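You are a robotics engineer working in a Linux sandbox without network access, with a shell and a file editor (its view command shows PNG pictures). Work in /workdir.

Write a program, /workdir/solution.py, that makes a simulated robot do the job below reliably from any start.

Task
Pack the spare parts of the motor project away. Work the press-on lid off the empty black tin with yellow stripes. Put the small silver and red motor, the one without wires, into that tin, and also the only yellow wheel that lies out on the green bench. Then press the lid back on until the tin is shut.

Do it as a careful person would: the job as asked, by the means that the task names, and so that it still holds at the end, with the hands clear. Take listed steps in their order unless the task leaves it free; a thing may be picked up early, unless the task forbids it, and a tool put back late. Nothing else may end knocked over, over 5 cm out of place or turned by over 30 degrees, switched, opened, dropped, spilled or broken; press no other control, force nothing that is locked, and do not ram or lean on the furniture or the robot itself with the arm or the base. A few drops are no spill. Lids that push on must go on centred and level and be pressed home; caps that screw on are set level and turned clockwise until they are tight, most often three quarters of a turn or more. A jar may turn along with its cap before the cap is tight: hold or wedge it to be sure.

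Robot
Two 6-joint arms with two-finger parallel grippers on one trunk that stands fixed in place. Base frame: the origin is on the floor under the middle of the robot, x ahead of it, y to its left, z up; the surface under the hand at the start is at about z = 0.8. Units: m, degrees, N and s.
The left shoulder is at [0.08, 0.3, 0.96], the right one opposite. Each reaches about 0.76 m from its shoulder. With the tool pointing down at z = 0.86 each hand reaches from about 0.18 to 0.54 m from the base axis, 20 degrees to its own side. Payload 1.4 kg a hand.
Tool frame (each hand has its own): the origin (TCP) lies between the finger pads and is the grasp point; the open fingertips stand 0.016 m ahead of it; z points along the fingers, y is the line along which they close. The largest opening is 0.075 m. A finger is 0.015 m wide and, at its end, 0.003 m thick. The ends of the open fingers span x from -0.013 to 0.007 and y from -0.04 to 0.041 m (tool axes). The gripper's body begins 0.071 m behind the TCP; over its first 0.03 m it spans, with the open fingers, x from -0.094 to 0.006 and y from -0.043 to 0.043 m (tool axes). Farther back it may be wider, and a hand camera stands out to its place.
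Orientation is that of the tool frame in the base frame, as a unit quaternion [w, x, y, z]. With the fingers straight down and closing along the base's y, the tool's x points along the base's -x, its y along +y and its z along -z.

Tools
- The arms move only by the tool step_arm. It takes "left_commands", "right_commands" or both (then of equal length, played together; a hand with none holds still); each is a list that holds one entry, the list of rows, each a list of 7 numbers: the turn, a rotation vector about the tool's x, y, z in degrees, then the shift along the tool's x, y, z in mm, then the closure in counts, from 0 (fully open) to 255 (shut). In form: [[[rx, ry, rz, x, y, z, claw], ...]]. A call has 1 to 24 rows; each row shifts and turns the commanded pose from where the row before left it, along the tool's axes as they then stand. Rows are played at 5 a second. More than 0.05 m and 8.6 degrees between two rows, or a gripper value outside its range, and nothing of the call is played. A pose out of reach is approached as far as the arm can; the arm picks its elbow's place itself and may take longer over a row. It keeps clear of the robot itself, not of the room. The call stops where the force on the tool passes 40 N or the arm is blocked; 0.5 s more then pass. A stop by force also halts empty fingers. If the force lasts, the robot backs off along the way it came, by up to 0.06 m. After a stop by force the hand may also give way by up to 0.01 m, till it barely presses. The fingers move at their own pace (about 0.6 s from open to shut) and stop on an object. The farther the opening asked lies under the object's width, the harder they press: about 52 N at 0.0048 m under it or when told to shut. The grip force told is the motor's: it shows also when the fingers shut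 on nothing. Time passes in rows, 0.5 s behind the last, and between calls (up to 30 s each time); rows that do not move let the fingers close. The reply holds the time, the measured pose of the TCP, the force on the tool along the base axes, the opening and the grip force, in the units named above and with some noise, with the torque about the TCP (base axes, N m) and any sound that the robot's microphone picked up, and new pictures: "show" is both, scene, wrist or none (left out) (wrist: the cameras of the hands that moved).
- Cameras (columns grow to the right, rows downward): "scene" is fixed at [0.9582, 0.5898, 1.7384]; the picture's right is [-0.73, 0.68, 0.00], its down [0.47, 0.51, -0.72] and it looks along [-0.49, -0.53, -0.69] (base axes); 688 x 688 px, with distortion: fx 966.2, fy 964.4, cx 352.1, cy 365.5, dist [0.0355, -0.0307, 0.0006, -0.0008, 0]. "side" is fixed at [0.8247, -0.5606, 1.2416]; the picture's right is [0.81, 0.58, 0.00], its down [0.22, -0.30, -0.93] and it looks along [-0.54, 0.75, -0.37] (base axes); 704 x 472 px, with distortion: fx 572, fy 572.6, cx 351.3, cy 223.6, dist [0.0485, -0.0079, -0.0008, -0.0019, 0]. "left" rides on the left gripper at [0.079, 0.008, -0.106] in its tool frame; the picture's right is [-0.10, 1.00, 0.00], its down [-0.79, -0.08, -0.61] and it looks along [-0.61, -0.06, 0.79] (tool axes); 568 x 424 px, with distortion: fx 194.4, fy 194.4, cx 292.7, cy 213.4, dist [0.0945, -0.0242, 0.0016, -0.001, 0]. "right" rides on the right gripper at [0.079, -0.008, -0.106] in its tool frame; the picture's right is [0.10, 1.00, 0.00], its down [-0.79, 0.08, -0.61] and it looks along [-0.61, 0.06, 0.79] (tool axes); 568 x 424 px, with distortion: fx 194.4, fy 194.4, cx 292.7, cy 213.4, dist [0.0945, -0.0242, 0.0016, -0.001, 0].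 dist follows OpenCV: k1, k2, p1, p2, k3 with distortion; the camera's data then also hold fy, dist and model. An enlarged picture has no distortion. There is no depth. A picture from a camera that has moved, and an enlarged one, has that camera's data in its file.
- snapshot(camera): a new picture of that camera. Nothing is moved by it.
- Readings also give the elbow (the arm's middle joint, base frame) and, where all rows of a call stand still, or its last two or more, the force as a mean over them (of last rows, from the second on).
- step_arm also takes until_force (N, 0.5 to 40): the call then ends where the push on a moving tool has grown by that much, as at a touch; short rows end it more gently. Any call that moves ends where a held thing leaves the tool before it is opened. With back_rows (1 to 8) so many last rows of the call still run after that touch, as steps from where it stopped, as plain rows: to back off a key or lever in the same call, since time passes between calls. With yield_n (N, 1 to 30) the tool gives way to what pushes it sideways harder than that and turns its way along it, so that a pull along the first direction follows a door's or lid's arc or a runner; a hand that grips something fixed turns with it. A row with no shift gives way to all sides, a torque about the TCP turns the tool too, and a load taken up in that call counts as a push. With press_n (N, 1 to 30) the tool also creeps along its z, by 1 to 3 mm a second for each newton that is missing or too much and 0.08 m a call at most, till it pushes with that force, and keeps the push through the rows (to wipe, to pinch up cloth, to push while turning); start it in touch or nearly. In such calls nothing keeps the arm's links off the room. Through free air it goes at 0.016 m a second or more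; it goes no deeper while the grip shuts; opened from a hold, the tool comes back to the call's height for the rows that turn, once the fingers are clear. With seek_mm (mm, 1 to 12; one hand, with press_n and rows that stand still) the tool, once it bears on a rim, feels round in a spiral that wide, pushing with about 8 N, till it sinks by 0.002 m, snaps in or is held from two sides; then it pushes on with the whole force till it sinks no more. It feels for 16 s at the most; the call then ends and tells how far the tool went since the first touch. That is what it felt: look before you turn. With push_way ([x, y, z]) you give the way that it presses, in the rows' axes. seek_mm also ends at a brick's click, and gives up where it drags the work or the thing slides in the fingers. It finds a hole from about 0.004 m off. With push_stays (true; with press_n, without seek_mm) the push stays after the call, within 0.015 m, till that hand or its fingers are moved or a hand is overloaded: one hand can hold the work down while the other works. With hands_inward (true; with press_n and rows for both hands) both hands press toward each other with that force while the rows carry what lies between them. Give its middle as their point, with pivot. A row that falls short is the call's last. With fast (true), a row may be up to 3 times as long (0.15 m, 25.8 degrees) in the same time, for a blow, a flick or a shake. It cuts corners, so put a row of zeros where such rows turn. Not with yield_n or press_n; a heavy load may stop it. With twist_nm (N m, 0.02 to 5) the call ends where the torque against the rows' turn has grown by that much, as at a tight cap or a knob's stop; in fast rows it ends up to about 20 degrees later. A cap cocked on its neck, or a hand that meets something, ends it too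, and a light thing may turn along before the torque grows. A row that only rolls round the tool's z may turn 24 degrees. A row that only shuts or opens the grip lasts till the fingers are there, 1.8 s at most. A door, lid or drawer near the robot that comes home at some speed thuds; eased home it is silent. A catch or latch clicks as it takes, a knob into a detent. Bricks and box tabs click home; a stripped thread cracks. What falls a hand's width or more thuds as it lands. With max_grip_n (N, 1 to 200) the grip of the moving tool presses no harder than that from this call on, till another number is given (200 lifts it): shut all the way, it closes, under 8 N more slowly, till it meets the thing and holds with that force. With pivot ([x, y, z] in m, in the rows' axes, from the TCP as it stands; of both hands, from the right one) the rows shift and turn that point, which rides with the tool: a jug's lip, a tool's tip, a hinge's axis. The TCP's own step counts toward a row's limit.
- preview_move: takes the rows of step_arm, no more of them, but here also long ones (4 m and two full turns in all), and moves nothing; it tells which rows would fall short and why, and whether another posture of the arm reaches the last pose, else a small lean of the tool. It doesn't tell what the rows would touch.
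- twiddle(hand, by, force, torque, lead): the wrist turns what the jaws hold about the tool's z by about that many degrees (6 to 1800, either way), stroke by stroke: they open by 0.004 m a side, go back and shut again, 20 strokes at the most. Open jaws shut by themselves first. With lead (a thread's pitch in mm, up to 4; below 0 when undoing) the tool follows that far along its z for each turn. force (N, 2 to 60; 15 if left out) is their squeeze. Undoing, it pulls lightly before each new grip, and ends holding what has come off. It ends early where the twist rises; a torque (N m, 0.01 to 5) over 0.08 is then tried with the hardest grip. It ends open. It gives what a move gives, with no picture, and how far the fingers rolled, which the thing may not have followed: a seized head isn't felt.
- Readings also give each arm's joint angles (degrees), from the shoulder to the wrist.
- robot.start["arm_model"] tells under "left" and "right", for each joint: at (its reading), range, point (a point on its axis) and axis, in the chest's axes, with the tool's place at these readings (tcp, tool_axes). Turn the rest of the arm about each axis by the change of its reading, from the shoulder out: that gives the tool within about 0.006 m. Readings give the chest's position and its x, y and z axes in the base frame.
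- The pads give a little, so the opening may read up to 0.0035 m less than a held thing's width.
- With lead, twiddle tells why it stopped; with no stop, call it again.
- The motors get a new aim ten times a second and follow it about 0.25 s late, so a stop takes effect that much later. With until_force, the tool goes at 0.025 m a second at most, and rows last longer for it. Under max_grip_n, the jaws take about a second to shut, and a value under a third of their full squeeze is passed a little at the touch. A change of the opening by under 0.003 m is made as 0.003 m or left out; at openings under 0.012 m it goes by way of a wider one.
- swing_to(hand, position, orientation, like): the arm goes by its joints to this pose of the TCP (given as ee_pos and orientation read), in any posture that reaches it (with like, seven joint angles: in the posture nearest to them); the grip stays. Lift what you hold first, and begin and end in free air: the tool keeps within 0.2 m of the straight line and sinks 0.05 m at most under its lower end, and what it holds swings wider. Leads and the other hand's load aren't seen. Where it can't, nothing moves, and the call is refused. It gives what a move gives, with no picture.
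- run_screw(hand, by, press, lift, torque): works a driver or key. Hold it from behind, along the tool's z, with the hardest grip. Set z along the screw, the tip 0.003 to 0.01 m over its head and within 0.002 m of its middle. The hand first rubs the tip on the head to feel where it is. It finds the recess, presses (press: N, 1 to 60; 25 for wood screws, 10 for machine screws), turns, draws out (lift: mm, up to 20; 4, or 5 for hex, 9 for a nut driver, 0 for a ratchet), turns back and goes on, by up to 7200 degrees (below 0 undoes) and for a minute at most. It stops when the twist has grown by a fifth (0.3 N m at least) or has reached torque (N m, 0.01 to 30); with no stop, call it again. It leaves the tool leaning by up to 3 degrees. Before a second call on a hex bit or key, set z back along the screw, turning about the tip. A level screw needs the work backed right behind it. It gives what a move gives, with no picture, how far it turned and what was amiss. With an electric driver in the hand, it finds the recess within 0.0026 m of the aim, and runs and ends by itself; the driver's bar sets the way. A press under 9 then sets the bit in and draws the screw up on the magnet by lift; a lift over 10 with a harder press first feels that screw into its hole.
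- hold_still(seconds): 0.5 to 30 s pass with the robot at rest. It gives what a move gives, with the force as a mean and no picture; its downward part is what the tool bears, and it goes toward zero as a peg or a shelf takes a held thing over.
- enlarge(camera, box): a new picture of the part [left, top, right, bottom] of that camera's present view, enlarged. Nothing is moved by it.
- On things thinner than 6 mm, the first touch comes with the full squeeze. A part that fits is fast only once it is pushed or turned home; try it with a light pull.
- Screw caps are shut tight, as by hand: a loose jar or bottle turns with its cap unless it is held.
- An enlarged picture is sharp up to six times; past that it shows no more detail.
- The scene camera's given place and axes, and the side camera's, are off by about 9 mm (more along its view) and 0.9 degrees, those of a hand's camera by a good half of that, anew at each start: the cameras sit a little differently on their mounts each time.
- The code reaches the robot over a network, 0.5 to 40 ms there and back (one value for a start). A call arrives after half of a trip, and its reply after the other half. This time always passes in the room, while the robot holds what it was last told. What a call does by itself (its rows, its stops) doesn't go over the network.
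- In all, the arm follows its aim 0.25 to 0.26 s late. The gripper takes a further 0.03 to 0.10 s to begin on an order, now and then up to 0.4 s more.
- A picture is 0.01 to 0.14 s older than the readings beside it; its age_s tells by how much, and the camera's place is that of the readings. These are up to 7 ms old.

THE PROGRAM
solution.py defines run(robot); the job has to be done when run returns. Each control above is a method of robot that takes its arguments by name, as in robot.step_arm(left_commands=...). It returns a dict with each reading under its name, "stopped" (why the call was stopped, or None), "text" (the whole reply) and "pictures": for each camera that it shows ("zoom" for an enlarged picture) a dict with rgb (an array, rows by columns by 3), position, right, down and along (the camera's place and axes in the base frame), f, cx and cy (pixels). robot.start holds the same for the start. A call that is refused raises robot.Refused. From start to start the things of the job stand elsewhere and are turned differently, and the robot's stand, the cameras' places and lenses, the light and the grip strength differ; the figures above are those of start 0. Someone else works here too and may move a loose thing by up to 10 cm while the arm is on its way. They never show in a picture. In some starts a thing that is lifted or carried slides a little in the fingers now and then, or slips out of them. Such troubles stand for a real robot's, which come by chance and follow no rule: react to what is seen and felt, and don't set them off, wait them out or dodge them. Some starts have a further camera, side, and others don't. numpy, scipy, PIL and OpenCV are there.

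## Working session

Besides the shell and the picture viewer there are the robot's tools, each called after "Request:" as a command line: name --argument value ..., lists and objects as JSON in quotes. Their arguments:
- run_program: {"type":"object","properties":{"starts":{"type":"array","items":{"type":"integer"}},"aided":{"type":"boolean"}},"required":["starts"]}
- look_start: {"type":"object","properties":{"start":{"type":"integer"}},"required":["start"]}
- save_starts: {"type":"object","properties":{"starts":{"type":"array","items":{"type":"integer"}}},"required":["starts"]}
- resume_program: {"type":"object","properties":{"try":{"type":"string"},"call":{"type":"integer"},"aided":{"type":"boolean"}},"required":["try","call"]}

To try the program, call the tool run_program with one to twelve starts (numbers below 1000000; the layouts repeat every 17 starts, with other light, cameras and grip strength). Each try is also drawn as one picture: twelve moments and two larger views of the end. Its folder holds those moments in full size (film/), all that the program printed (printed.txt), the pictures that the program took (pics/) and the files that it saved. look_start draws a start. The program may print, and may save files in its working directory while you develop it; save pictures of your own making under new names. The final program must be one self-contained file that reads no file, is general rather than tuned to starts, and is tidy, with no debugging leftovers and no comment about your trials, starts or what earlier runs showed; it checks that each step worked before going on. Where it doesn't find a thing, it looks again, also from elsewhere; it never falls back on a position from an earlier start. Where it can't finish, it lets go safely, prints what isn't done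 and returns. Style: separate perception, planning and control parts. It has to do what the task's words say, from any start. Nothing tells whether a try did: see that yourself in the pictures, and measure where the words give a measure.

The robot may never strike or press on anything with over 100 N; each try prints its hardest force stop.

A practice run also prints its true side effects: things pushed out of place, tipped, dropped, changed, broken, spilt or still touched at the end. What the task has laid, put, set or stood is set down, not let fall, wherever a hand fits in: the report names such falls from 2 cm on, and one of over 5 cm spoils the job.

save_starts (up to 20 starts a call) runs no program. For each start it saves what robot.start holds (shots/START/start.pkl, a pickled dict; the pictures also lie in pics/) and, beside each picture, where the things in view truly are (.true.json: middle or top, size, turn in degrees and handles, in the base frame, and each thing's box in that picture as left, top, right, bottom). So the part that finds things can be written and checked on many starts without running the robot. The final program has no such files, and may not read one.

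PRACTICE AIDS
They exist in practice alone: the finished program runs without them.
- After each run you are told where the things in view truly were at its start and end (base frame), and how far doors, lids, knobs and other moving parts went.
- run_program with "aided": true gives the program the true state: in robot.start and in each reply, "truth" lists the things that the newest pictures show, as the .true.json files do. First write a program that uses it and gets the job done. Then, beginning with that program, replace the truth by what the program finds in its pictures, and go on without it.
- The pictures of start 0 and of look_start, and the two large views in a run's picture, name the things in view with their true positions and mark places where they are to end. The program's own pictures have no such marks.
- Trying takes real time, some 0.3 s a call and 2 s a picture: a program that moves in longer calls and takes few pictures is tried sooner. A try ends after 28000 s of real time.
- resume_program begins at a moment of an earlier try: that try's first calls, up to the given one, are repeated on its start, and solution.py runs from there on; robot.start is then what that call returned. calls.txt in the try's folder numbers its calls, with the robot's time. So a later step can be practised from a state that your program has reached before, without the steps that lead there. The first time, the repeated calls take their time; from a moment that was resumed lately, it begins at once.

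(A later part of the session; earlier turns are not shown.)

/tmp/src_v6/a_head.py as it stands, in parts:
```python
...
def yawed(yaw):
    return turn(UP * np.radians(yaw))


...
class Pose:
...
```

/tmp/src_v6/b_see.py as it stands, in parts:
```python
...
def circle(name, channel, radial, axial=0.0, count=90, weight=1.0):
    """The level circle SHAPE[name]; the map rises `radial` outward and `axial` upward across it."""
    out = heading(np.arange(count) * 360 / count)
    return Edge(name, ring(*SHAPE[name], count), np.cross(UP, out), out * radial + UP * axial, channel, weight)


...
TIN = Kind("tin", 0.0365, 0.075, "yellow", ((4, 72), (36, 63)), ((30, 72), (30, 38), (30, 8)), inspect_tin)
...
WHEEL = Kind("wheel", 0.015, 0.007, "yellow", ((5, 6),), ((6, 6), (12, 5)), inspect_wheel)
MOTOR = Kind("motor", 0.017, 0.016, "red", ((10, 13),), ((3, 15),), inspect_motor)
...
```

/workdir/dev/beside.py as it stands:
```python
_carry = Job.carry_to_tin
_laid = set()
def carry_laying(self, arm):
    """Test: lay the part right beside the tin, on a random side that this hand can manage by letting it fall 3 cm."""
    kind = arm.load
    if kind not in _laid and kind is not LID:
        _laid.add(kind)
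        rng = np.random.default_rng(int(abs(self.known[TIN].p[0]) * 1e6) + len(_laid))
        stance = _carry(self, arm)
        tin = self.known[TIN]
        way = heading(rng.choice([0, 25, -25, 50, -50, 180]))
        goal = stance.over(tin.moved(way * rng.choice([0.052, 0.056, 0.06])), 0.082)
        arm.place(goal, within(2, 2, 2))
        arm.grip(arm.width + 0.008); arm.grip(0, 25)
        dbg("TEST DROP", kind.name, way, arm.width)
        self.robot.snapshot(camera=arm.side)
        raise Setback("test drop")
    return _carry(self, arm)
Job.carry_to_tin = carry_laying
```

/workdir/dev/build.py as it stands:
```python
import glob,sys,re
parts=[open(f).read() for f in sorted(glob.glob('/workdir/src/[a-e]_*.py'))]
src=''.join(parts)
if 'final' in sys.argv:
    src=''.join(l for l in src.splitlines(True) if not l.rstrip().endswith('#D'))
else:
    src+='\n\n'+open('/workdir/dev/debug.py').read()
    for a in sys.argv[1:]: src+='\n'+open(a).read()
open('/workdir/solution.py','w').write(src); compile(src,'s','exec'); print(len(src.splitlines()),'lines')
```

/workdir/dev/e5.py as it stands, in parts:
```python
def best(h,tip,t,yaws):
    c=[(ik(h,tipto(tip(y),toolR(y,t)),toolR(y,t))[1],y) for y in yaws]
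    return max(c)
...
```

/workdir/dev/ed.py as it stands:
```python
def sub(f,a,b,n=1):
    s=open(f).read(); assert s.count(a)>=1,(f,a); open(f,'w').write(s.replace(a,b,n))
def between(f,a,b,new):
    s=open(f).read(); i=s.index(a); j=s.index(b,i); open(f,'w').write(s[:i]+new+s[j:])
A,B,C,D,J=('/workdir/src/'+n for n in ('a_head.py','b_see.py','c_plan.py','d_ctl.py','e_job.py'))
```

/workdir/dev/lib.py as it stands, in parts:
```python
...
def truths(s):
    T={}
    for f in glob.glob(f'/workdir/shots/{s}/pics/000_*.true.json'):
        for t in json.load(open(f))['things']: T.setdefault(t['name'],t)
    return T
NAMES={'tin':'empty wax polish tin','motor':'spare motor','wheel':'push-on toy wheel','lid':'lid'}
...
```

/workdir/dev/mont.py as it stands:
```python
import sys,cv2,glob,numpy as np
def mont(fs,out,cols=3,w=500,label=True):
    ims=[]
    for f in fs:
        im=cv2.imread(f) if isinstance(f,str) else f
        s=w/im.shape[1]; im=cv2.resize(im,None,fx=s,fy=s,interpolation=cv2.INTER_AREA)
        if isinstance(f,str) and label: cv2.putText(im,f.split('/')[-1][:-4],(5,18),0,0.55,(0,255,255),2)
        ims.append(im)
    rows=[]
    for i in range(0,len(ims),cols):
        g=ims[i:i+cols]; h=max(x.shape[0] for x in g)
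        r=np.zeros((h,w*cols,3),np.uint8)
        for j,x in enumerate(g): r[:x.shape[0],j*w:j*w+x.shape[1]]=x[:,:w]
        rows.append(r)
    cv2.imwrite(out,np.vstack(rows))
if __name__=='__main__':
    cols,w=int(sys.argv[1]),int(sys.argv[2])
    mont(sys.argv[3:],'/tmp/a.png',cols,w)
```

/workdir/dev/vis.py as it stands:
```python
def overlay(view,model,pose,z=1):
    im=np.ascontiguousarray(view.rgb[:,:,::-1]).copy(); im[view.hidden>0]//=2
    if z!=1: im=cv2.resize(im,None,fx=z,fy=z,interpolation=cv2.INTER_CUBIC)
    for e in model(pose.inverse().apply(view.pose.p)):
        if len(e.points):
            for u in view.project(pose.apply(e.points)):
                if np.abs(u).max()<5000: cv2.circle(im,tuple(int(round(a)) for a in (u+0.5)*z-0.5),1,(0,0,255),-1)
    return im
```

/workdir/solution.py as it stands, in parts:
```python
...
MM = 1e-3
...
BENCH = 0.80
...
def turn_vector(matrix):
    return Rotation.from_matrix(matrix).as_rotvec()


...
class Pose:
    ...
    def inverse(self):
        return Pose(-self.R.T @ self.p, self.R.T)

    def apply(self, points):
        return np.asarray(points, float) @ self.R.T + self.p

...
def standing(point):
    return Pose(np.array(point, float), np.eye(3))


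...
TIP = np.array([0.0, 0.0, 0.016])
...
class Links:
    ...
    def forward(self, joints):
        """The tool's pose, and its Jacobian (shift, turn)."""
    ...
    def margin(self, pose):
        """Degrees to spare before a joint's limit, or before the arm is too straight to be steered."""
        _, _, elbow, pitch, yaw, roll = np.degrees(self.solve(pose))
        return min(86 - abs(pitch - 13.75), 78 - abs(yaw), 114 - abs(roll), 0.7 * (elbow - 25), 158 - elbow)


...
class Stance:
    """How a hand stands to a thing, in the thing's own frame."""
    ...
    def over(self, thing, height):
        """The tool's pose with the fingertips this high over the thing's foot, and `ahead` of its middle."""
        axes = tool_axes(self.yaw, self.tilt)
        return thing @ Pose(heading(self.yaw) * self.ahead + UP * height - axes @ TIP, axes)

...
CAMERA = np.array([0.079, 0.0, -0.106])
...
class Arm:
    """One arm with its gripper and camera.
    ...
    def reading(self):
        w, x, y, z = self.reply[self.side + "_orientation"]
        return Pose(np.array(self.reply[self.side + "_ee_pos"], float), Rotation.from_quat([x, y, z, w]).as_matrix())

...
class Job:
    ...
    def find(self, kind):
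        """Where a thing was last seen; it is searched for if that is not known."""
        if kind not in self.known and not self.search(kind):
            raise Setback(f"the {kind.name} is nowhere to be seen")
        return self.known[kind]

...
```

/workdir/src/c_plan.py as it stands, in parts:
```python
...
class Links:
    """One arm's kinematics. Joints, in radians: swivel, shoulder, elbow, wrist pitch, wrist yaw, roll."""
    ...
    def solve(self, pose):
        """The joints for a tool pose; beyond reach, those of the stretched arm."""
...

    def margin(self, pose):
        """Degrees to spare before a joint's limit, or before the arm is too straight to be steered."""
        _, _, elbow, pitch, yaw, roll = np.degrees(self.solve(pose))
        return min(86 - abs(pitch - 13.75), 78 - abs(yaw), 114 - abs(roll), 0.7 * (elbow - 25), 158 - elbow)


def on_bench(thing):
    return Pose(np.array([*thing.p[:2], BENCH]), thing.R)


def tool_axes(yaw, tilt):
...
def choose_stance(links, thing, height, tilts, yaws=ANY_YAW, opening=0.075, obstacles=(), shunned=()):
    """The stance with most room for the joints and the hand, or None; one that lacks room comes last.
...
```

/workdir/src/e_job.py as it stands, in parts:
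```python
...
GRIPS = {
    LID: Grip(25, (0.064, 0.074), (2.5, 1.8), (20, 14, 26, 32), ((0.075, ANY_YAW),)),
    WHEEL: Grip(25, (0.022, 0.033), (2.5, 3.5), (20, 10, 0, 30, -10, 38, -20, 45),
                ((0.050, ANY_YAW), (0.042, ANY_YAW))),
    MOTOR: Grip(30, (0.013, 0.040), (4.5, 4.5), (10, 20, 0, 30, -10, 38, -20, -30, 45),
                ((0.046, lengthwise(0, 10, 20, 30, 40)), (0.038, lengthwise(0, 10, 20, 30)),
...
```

```bash
cd /workdir && for s in 252 253 258 259; do echo "== $s"; grep -n "TEST DROP\|Setback\|taken to be\|shift\|pinched\|FELL\|held up" runs/048_start$s/printed.txt | cut -c1-150; done; echo; awk '/pinched/{f=1} f' runs/048_start253/printed.txt | head -60 | cut -c1-140
```

```text
== 252
59:[147] TEST DROP motor [0.64 0.77 0.  ] 0.0
60:Setback: test drop
118:[245] TEST DROP wheel [1. 0. 0.] 0.0
119:Setback: test drop
127:Setback: the wheel is not where it was
154:[299]   shift options 16 0.035071286396718346
157:[305]   pinched 0.0036 shift [-29.7 -29.7   0. ] [-0.61 -0.43  0.66]
159:Setback: the wheel could not be got at
== 253
77:[194]     held up [-1.6  -0.74 -3.28] [-0.19  0.    2.    0.55 -1.58  0.  ]
78:[197] TEST DROP motor [1. 0. 0.] 0.0
79:Setback: test drop
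165:The motor left the hand at the tin and is not on the bench; it is taken to be inside.
181:[357] TEST DROP wheel [ 0.64 -0.77  0.  ] 0.0
182:Setback: test drop
198:Setback: the wheel is not where it was
206:Setback: the wheel is not where it was
231:[439]   shift options 19 0.041819889521900196
236:[448]   pinched 0.0038 shift [-29.7  29.7   0. ] [-0.58 -1.21  3.37]
238:Setback: the wheel could not be got at
248:Setback: the hand is tipping the wheel
261:Setback: the hand is tipping the wheel
== 258
40:[87] TEST DROP motor [-1.  0.  0.] 0.0005
41:Setback: test drop
69:Setback: the left arm was stopped: stopped in row 10 (left hand): the held thing left the tool; the commanded pose is now the measured one
83:[154]     FELL SHORT [-32.28  -4.5  139.54  11.15  21.39  26.51]
84:[155]     FELL SHORT [-32.28  -3.78 139.87  10.09  21.39  26.51]
85:[156]     FELL SHORT [-32.28  -3.04 140.19   9.03  21.39  26.51]
86:[157]     FELL SHORT [-32.28  -5.06 139.26  11.99  21.39  26.51]
89:Setback: the hand did not get down to the motor
99:[173]     FELL SHORT [-27.41  -7.1  142.85   6.12  10.79  11.32]
100:[174]     FELL SHORT [-27.41  -6.32 143.19   5.    10.79  11.32]
101:[175]     FELL SHORT [-27.41  -5.52 143.52   3.86  10.79  11.32]
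104:Setback: the hand did not get down to the motor
114:[195]     FELL SHORT [-33.29  -4.4  140.63   9.32  22.88  27.63]
115:[196]     FELL SHORT [-33.29  -3.68 140.97   8.27  22.88  27.63]
116:[197]     FELL SHORT [-33.29  -2.95 141.29   7.21  22.88  27.63]
119:Setback: the hand did not get down to the motor
131:[219]     FELL SHORT [ 69.19  48.65  59.01  43.24 -34.68 -48.28]
132:[220]     FELL SHORT [ 69.28  48.34  59.02  43.24 -34.61 -47.81]
133:[221]     FELL SHORT [ 69.28  48.32  60.18  41.66 -34.61 -48.06]
134:[231]     held up [-2.5  -4.23 -6.04] [-0.1   0.    2.64 -3.89  0.   -1.03]
137:[241]     FELL SHORT [ 69.1   51.89  61.75  36.7  -34.21 -47.28]
138:[242]     FELL SHORT [ 69.1   52.2   61.92  36.23 -34.21 -47.28]
139:[243]     FELL SHORT [ 69.1   50.82  61.05  38.47 -34.21 -47.28]
176:[372] TEST DROP wheel [ 0.64 -0.77  0.  ] 0.0007
177:Setback: test drop
== 259
54:[148] TEST DROP motor [0.64 0.77 0.  ] 0.0
55:Setback: test drop
95:[224] TEST DROP wheel [-1.  0.  0.] 0.0005
96:Setback: test drop
127:Setback: the wheel is not in the hand

[448]   pinched 0.0038 shift [-29.7  29.7   0. ] [-0.58 -1.21  3.37]
[454]     see tin #217 [442.5  84.8 803. ] lean 0.0 rim 94 band 100 foot 90 flank 98 mouth 100
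Setback: the wheel could not be got at
[460]     see tin #219 [444.9  63.8 808.9] lean 0.6 rim 84 band 97 foot 96 flank 57 mouth 97
[460] engage wheel right 90 45 0.05 143 [501.89  20.14 800.  ]
[463]     see wheel #220 [501.   20.5 799.7] lean 0.3 dish 100 tyre 100 tread 100
[465]     see tin #222 [440.   87.5 802.3] lean 0.9 rim 96 band 82 foot 100 flank 46 mouth 2
[466]     see tin #223 [440.1  87.3 802.5] lean 0.9 rim 96 band 77 foot 96 flank 46 mouth 8
[466]   room 0.019906475010336926
[469]     see wheel #224 [501.   20.8 799.9] lean 0.4 dish 100 tyre 100 tread 100
[469]   line_up wheel h 48.1 err [2.5 3.2 1.9] [ 0.  -0.8  0.3]
[474]     see wheel #225 [501.9  19.8 799.8] lean 3.8 dish 98 tyre 100 tread 100
Setback: the hand is tipping the wheel
[480]     see tin #227 None None None
[481]     see tin #228 None None None
[482]     see tin #229 None None None
[484]     see tin #231 [450.6  95.6 807.1] lean 0.4 rim 94 band 97 foot 96 flank 84 mouth 100
[484] engage wheel right 70 45 0.05 160 [502.05  18.13 800.  ]
[487]     see wheel #232 [503.3  19.3 799.9] lean 0.4 dish 100 tyre 100 tread 100
[489]     see tin #234 [440.6  87.8 802. ] lean 0.8 rim 93 band 79 foot 100 flank 66 mouth 2
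[490]     see tin #235 [440.5  88.1 801.9] lean 0.7 rim 94 band 82 foot 0 flank 62 mouth 0
[490]   room 0.013904532172842952
[493]     see wheel #236 [502.7  20.7 798.7] lean 0.2 dish 100 tyre 100 tread 100
[493]   line_up wheel h 50.0 err [-1.5  0.3  0. ] [-0.1 -0.5  0.1]
[499]     see wheel #237 [503.7  20.6 800.1] lean 3.7 dish 100 tyre 100 tread 100
Setback: the hand is tipping the wheel
[505]     see tin #239 None None None
[506]     see tin #240 None None None
[507]     see tin #241 None None None
[509]     see tin #243 [450.6  95.6 807.1] lean 0.4 rim 94 band 97 foot 94 flank 82 mouth 100
[509] engage wheel left 20 38 0.05 159 [503.32  19.02 800.  ]
[513]     see wheel #244 [504.1  19.1 801.8] lean 1.9 dish 100 tyre 100 tread 100
[515]     see tin #246 [441.6  87.9 803.5] lean 0.4 rim 100 band 100 foot 79 flank 63 mouth 100
[515]   room 0.008185971738819617
[518]     see wheel #247 [503.1  15.3 801. ] lean 0.3 dish 100 tyre 100 tread 100
[518]   line_up wheel h 51.6 err [ 0.2  1.3 -1.6] [ 0.4 -0.5  0.2]
[520]     see wheel #248 [502.5  14.6 802.1] lean 0.1 dish 100 tyre 100 tread 100
[520]   line_up wheel h 14.1 err [-0.3 -0.1  0.9] [ 0.1 -0.3 -0.2]
[526]     touch z [ 1.3 -2.4 -2.7 -2.4 -2.9] xy [ 0.3 -1.1] [ 1.7 -0.1] eased [ 1.6 -0.9 -2.5]
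[526]   floor 0.5
[527]     see wheel #249 [503.8  15.4 801.7] lean 0.2 dish 100 tyre 100 tread 100
[527]   at bench wheel [-0.1  1.7]
[528]   gripped wheel 0.0282
[529] engage tin left -30 23 0.075 46 [441.59  87.93 800.  ]
[532]     see tin #250 [436.4  88.  802.7] lean 1.8 rim 88 band 100 foot 91 flank 100 mouth 100
[534]     see tin #251 [439.8  88.  801.9] lean 0.2 rim 96 band 100 foot 90 flank 100 mouth 100
[534]   line_up tin h 84.7 err [-0.1 -0.3  0.3] [-0.4 -0.3 -0.2]
[536]   in tin 23 28 [-1.08  0.88 -0.05] 0.0282
[538]   released 0.0291 0.1
[543]     see wheel #253 None None None
[544]     see wheel #254 None None None
[545]     see wheel #255 None None None
[547]     see wheel #257 None None None
[548]     see wheel #258 None None None
[549]     see wheel #259 None None None
[551]     see wheel #261 None None None
[552]     see wheel #262 None None None
[553]     see wheel #263 None None None
[553] DONE putting the wheel in
[553] engage lid left -30 26 0.075 188 [345.79 137.05 800.  ]
```

```bash
cd /workdir && python3 dev/build.py final >/dev/null && cat >> solution.py <<'E'


def run(robot):
    import re
    arms = {s: Arm(robot, s, lambda s: None) for s in ("left", "right")}
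    def probe(side, j, full=False):
        arm = arms[side]
        pose = arm.links.forward(np.radians(j))[0]
        s = arm.reading.inverse() @ pose
        r = robot.preview_move(**{side + "_commands": [[[*np.degrees(turn_vector(s.R)).tolist(), *(s.p / MM).tolist(), 0]]]})
        t = r["text"].replace("\n", " | ")
        print(side[0], j, (pose.apply(TIP) / MM).round().astype(int), "ok" if "every row" in t else t[t.find("(row"):][:150])
    for j in ([-32.28,-3.04,140.19,9.03,21.39,26.51], [-34,-5.24,141.33,15.38,12.44,21.27], [-27.41,-5.52,143.52,3.86,10.79,11.32],
              [-32,2,140,9,21,26], [-32,-3,135,9,21,26], [-32,-3,130,19,21,26], [-32,-3,140,25,21,26], [-15,-3,140,9,0,0], [0,-3,140,9,0,0], [0,-3,146,9,0,0]):
        probe("left", j)
    for j in ([69.19,48.65,59.01,43.24,-34.68,-48.28], [69.1,52.2,61.92,36.23,-34.21,-47.28], [62,48.65,59.01,43.24,-34.68,-48.28]):
        probe("right", j)
E
```

```text
(no output)
```

Request:
run_program --starts '[258]'

```text
start 258: the program ran to its end; ended at 0 s after 15 calls; force stops 0; side effects: none; picture: runs/049_start258/film.png
truly, at the start (base frame, m): empty wax polish tin middle [0.398, 0.161, 0.835], turned 42.0 degrees; spare motor middle [0.415, -0.102, 0.808], turned -90.0 degrees; push-on toy wheel middle [0.464, 0.305, 0.803], turned -139.0 degrees; lid middle [0.398, 0.161, 0.873], turned 42.0 degrees; wood offcut middle [0.53, -0.39, 0.805], turned -75.0 degrees; white motor lead middle [0.564, -0.202, 0.809]; sawn pine block middle [0.6, -0.335, 0.81], turned 5.0 degrees; lolly stick middle [0.503, 0.475, 0.801], turned -92.0 degrees; blue motor lead middle [0.583, -0.206, 0.809]; wood offcut middle [0.515, -0.48, 0.805], turned -35.0 degrees; wired motor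 middle [0.575, -0.173, 0.808], turned 90.0 degrees; hot glue stick middle [0.579, 0.431, 0.803], turned -171.0 degrees; lolly stick middle [0.525, 0.49, 0.801], turned -87.0 degrees; hot glue stick middle [0.596, 0.415, 0.803], turned 177.0 degrees; hot glue stick middle [0.617, 0.42, 0.803], turned 4.0 degrees; red push-in terminal middle [0.657, -0.259, 0.809], turned to 0.0 degrees (shut 0.0, open 90.0)
truly, at the end (base frame, m): empty wax polish tin middle [0.398, 0.161, 0.835], turned 42.0 degrees; spare motor middle [0.415, -0.102, 0.808], turned -90.0 degrees; push-on toy wheel middle [0.464, 0.305, 0.803], turned -139.0 degrees; lid middle [0.398, 0.161, 0.873], turned 42.0 degrees; wood offcut middle [0.53, -0.39, 0.805], turned -75.0 degrees; white motor lead middle [0.564, -0.202, 0.809]; sawn pine block middle [0.6, -0.335, 0.81], turned 5.0 degrees; lolly stick middle [0.503, 0.475, 0.801], turned -92.0 degrees; blue motor lead middle [0.583, -0.206, 0.809]; wood offcut middle [0.515, -0.48, 0.805], turned -35.0 degrees; wired motor middle [0.575, -0.173, 0.808], turned 90.0 degrees; hot glue stick middle [0.579, 0.431, 0.803], turned -171.0 degrees; lolly stick middle [0.525, 0.49, 0.801], turned -87.0 degrees; hot glue stick middle [0.596, 0.415, 0.803], turned 177.0 degrees; hot glue stick middle [0.617, 0.42, 0.803], turned 4.0 degrees; red push-in terminal middle [0.657, -0.259, 0.809], turned to 0.0 degrees (shut 0.0, open 90.0)
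truly, parts that move: red push-in terminal turns from 0 (shut) to 90 (open) degrees: 0 at the start, 0 to 0 on the way, 0 at the end
l [-32.28, -3.04, 140.19, 9.03, 21.39, 26.51] [326 189 808] (row 1: the arm would meet the robot's body; short by 0.007 m and 2.0 degrees; no clear posture reaches the last pose from here; it does with the tool
l [-34, -5.24, 141.33, 15.38, 12.44, 21.27] [286 176 797] (row 1: the arm would meet the robot's body; short by 0.006 m and 1.0 degrees; no clear posture reaches the last pose from here; it does with the tool
l [-27.41, -5.52, 143.52, 3.86, 10.79, 11.32] [326 191 808] (row 1: the arm would meet the robot's body; short by 0.004 m and 1.0 degrees; no clear posture reaches the last pose from here; it does with the tool
l [-32, 2, 140, 9, 21, 26] [315 196 786] (row 1: the arm would meet the robot's body; short by 0.016 m and 4.0 degrees; no clear posture reaches the last pose from here; it does with the tool
l [-32, -3, 135, 9, 21, 26] [357 170 835] ok
l [-32, -3, 130, 19, 21, 26] [352 173 842] ok
l [-32, -3, 140, 25, 21, 26] [270 225 788] ok
l [-15, -3, 140, 9, 0, 0] [335 226 802] ok
l [0, -3, 140, 9, 0, 0] [345 300 802] ok
l [0, -3, 146, 9, 0, 0] [299 300 775] (row 1: the arm would meet the robot's body; short by 0.012 m and 2.0 degrees; no clear posture reaches the last pose from here; it does with the tool
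r [69.19, 48.65, 59.01, 43.24, -34.68, -48.28] [327 188 832] ok
r [69.1, 52.2, 61.92, 36.23, -34.21, -47.28] [328 190 793] (row 1: the arm would meet the robot's body; short by 0.006 m and 1.0 degrees; no clear posture reaches the last pose from here; it does with the tool
r [62, 48.65, 59.01, 43.24, -34.68, -48.28] [386 150 832] ok
```

```bash
cd /workdir && python3 dev/build.py final >/dev/null && cat >> solution.py <<'E'


def run(robot):
    import pickle
    arm = Arm(robot, "left", lambda s: None)
    rng = np.random.default_rng(1); out = []
    while len(out) < 900:
        x, y, h = rng.uniform(0.24, 0.42), rng.uniform(-0.2, 0.42), rng.choice([-0.012, -0.012, 0.03, 0.07])
        st = Stance(rng.uniform(-180, 180), rng.uniform(-20, 46))
        pose = st.over(standing([x, y, BENCH]), h)
        if arm.links.margin(pose) < 0 or pose.apply(CAMERA)[0] > 0.26:
            continue
        s = arm.reading.inverse() @ pose
        t = robot.preview_move(left_commands=[[[*np.degrees(turn_vector(s.R)).tolist(), *(s.p / MM).tolist(), 0]]])["text"]
        out.append((x, y, h, st.yaw, st.tilt, t))
    pickle.dump(out, open("reach.pkl", "wb"))
    print(sum("body" in o[-1] for o in out), sum("every row" in o[-1] for o in out))
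E
```

```text
(no output)
```

Request:
run_program --starts '[0]'

```text
start 0: the program ran to its end; ended at 15 s after 901 calls; force stops 0; side effects: none; picture: runs/050_start0/film.png
truly, at the start (base frame, m): empty wax polish tin middle [0.455, 0.015, 0.835], turned -75.0 degrees; spare motor middle [0.515, -0.152, 0.808], turned -90.0 degrees; push-on toy wheel middle [0.524, 0.12, 0.803], turned -104.0 degrees; lolly stick middle [0.603, 0.425, 0.801], turned -92.0 degrees; white motor lead middle [0.664, -0.252, 0.809]; wood offcut middle [0.63, -0.44, 0.805], turned -75.0 degrees; lolly stick middle [0.625, 0.44, 0.801], turned -87.0 degrees; lid middle [0.455, 0.015, 0.873], turned -75.0 degrees; wired motor middle [0.675, -0.223, 0.808], turned 90.0 degrees; blue motor lead middle [0.683, -0.256, 0.809]; hot glue stick middle [0.679, 0.381, 0.803], turned -171.0 degrees; hot glue stick middle [0.696, 0.365, 0.803], turned 177.0 degrees; sawn pine block middle [0.7, -0.385, 0.81], turned 5.0 degrees; wood offcut middle [0.615, -0.53, 0.805], turned -35.0 degrees; hot glue stick middle [0.717, 0.37, 0.803], turned 4.0 degrees; ringed propeller middle [0.669, -0.083, 0.816], turned -90.0 degrees
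truly, at the end (base frame, m): empty wax polish tin middle [0.455, 0.015, 0.835], turned -75.0 degrees; spare motor middle [0.515, -0.152, 0.808], turned -90.0 degrees; push-on toy wheel middle [0.524, 0.12, 0.803], turned -104.0 degrees; lolly stick middle [0.603, 0.425, 0.801], turned -92.0 degrees; white motor lead middle [0.664, -0.252, 0.809]; wood offcut middle [0.63, -0.44, 0.805], turned -75.0 degrees; lolly stick middle [0.625, 0.44, 0.801], turned -87.0 degrees; lid middle [0.455, 0.015, 0.873], turned -75.0 degrees; wired motor middle [0.675, -0.223, 0.808], turned 90.0 degrees; blue motor lead middle [0.683, -0.256, 0.809]; hot glue stick middle [0.679, 0.381, 0.803], turned -171.0 degrees; hot glue stick middle [0.696, 0.365, 0.803], turned 177.0 degrees; sawn pine block middle [0.7, -0.385, 0.81], turned 5.0 degrees; wood offcut middle [0.615, -0.53, 0.805], turned -35.0 degrees; hot glue stick middle [0.717, 0.37, 0.803], turned 4.0 degrees; ringed propeller middle [0.669, -0.083, 0.816], turned -90.0 degrees
77 823
```

```bash
cd /workdir/dev && cat > t_body.py <<'E'
from lib import *
R=pickle.load(open('/workdir/runs/050_start0/reach.pkl','rb'))
L=Links([0.06,0.3,0.96])
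P=[Stance(y_,t).over(standing([x,y,BENCH]),h) for x,y,h,y_,t,_ in R]; bad=np.array(['body' in r[-1] for r in R])
res=[]
for px in np.arange(-0.05,0.17,0.02):
  for pz in np.arange(-0.26,-0.05,0.02):
    X=np.array([p.apply([px,0,pz]) for p in P])
    for name,f in (('x',X[:,0]),('box',np.hypot(np.maximum(X[:,0]-0.1,0),np.maximum(X[:,2]-0.90,0))),('box2',np.hypot(np.maximum(X[:,0]-0.1,0),np.maximum(X[:,2]-0.85,0)))):
        thr=np.sort(f[bad])[-2]
        res.append((int((f[~bad]<=thr).sum()),name,round(px,2),round(pz,2),round(thr,3)))
res.sort(); print(res[:8])
_,_,px,pz,_=res[0]
X=np.array([p.apply([px,0,pz]) for p in P])
im=np.full((600,1200,3),255,np.uint8)
for q,b in zip(X,bad):
    c=(0,0,255) if b else (160,160,160)
    cv2.circle(im,(int(q[0]*1800),int(600-(q[2]-0.8)*1800)),3,c,-1); cv2.circle(im,(600+int(q[0]*1800),int(600-(q[1]+0.2)*800)),3,c,-1)
cv2.imwrite('/tmp/a.png',im)
E
python3 t_body.py
```

```text
[(51, 'box', np.float64(0.05), np.float64(-0.16), np.float64(0.082)), (54, 'box2', np.float64(0.07), np.float64(-0.12), np.float64(0.088)), (55, 'box2', np.float64(0.05), np.float64(-0.12), np.float64(0.105)), (56, 'box', np.float64(0.03), np.float64(-0.16), np.float64(0.101)), (57, 'box', np.float64(0.07), np.float64(-0.16), np.float64(0.07)), (57, 'box2', np.float64(0.03), np.float64(-0.14), np.float64(0.124)), (58, 'box', np.float64(0.03), np.float64(-0.18), np.float64(0.103)), (62, 'box', np.float64(0.01), np.float64(-0.18), np.float64(0.119))]
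```

View /tmp/a.png

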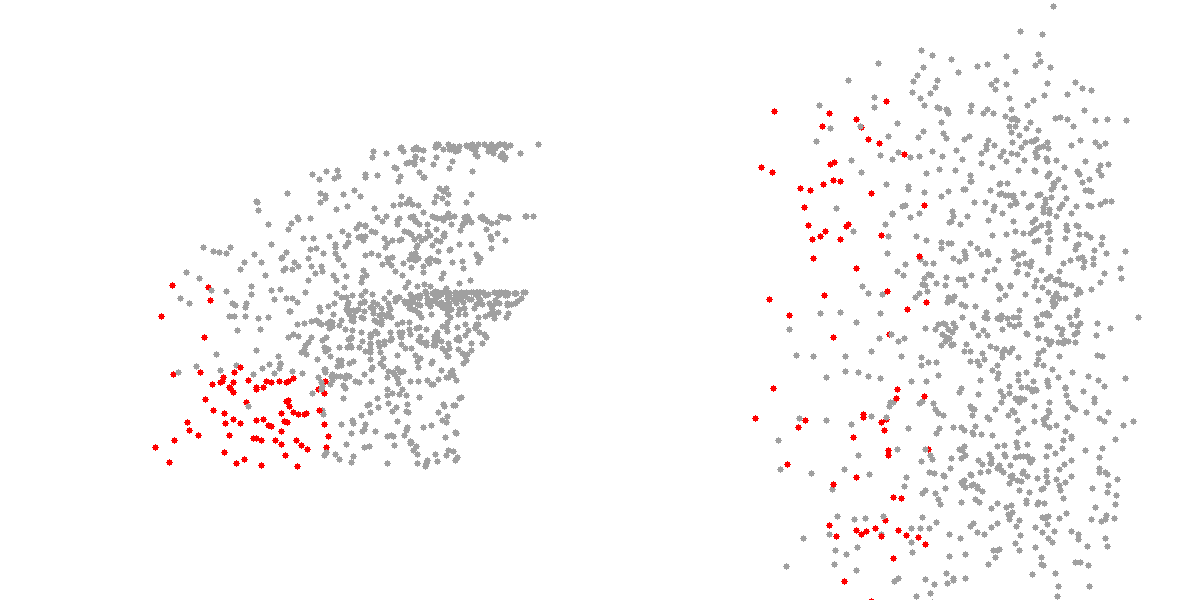

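```bash
cd /workdir && PYTHONPATH=dev python3 - <<'E'
from ed import *
between(C,'    def margin(self, pose):','def on_bench','''    def margin(self, pose):
        """Degrees to spare before a joint's limit or before the arm is too straight to be steered, or mm before the
        camera's bracket meets the trunk; whichever is least."""
        _, _, elbow, pitch, yaw, roll = np.degrees(self.solve(pose))
        ahead, _, up = (pose.apply(self.BRACKET) - self.base) / MM
        trunk = max(ahead - 130, min(ahead - 65, up + 12))
        return min(86 - abs(pitch - 13.75), 78 - abs(yaw), 114 - abs(roll), 0.7 * (elbow - 25), 158 - elbow, trunk)


''')
sub(C,'''    RANGE = ''','''    BRACKET = (0.05, 0.0, -0.16)
    RANGE = ''')
E
cd dev; python3 - <<'E'
from lib import *
R=pickle.load(open('/workdir/runs/050_start0/reach.pkl','rb'))
L=Links([0.06,0.3,0.96])
m=np.array([L.margin(Stance(y_,t).over(standing([x,y,BENCH]),max(h,0.002) if h<0 else h+0.014)) for x,y,h,y_,t,_ in R]); bad=np.array(['body' in r[-1] for r in R])
print('bad with margin>=0',np.sort(m[bad])[-8:],'good rejected',(m[~bad]<0).sum())
Ls={'left':L,'right':Links([0.06,-0.3,0.96])}
for s in range(17):
    T=truths(s)
    try: tin,wh,mo=(np.array([*T[NAMES[k]]['middle'][:2],BENCH]) for k in ('tin','wheel','motor'))
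    except Exception as e: print(s,'?',e); continue
    row=[]
    for kind,p in ((WHEEL,standing(wh)),(MOTOR,Pose(mo,yawed(0)))):
        g=GRIPS[kind]; best=max(((choose_stance(l,p,0.002,g.tilts,yaws=g.ways[0][1],opening=g.ways[0][0],obstacles=[(TIN,standing(tin))]),n) for n,l in Ls.items()),key=lambda a:a[0].merit if a[0] else -1e9)
        row.append((best[1],best[0].yaw,best[0].tilt,round(best[0].merit)))
    print(s,wh[:2],row)
E
```

```text
bad with margin>=0 [-9.83  -9.441 -9.014 -8.857 -8.177 -7.735 -7.657 -4.997] good rejected 55
0 ? 'middle'
1 ? 'middle'
2 ? 'middle'
3 ? 'middle'
4 ? 'middle'
5 ? 'middle'
6 ? 'middle'
7 ? 'middle'
8 ? 'middle'
9 ? 'middle'
10 ? 'middle'
11 ? 'middle'
12 ? 'middle'
13 ? 'middle'
14 ? 'middle'
15 ? 'middle'
16 ? 'middle'
```

```bash
cd /workdir/dev; python3 - <<'E'
from lib import *
print(truths(0)[NAMES['tin']])
def pos(t): return np.array([*next(v for k,v in t.items() if isinstance(v,list) and len(v)==3)[:2],BENCH])
Ls={'left':Links([0.06,0.3,0.96]),'right':Links([0.06,-0.3,0.96])}
for s in range(17):
    T=truths(s)
    try: tin,wh,mo=(pos(T[NAMES[k]]) for k in ('tin','wheel','motor'))
    except Exception as e: print(s,'?',e); continue
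    row=[]
    for kind,p in ((WHEEL,standing(wh)),(MOTOR,Pose(mo,yawed(0)))):
        g=GRIPS[kind]; best=max(((choose_stance(l,p,0.002,g.tilts,yaws=g.ways[0][1],opening=g.ways[0][0],obstacles=[(TIN,standing(tin))]),n) for n,l in Ls.items()),key=lambda a:a[0].merit if a[0] else -1e9)
        row.append((best[1],best[0].yaw,best[0].tilt,round(best[0].merit)))
    print(s,wh[:2],row)
E
```

```text
{'name': 'empty wax polish tin', 'centre': [0.455, 0.015, 0.835], 'size': [0.072, 0.072, 0.071], 'yaw': -75.0, 'tilt': 0, 'foot_top_z': [0.8, 0.871], 'box': [351, 275, 406, 342]}
0 [0.524 0.12 ] [('left', -20, 20, 41), ('right', 0, 20, 40)]
1 [0.561 0.326] [('left', 0, 30, 40), ('right', 20, 20, 22)]
2 [0.386 0.205] [('left', -20, 38, 35), ('right', 0, 10, 40)]
3 [0.464 0.305] [('left', 0, 20, 46), ('right', 0, 10, 46)]
4 [0.403 0.174] [('left', -20, 20, 46), ('right', 0, 10, 46)]
5 [0.448 0.243] [('left', -20, 20, 38), ('right', 0, 10, 46)]
6 [0.524 0.163] [('left', -20, 20, 46), ('right', 0, 10, 31)]
7 [0.479 0.146] [('left', -20, 20, 46), ('right', 0, 30, 34)]
8 [0.343 0.195] [('left', -20, 20, 46), ('right', 0, 20, 40)]
9 [0.395 0.314] [('left', 0, 20, 46), ('right', 0, 10, 40)]
10 [0.531 0.239] [('left', -10, 20, 46), ('right', 0, 30, 34)]
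11 [0.421 0.158] [('left', -20, 20, 46), ('right', 10, 20, 20)]
12 [0.281 0.179] [('left', -100, 20, 34), ('right', 0, 10, 44)]
13 [0.474 0.262] [('left', -10, 20, 46), ('right', 0, 10, 40)]
14 [0.481 0.235] [('left', -10, 20, 46), ('right', 0, 30, 34)]
15 [0.43  0.313] [('left', 0, 20, 46), ('right', 0, 10, 46)]
16 [0.399 0.147] [('left', 50, 20, 40), ('right', 0, 10, 40)]
```

```bash
cd /workdir && for f in src/*.py; do awk -v f=$f 'length>120 && !/#D$/ {print f":"NR}' $f; done; python3 dev/build.py dev/beside.py
```

```text
1760 lines
```

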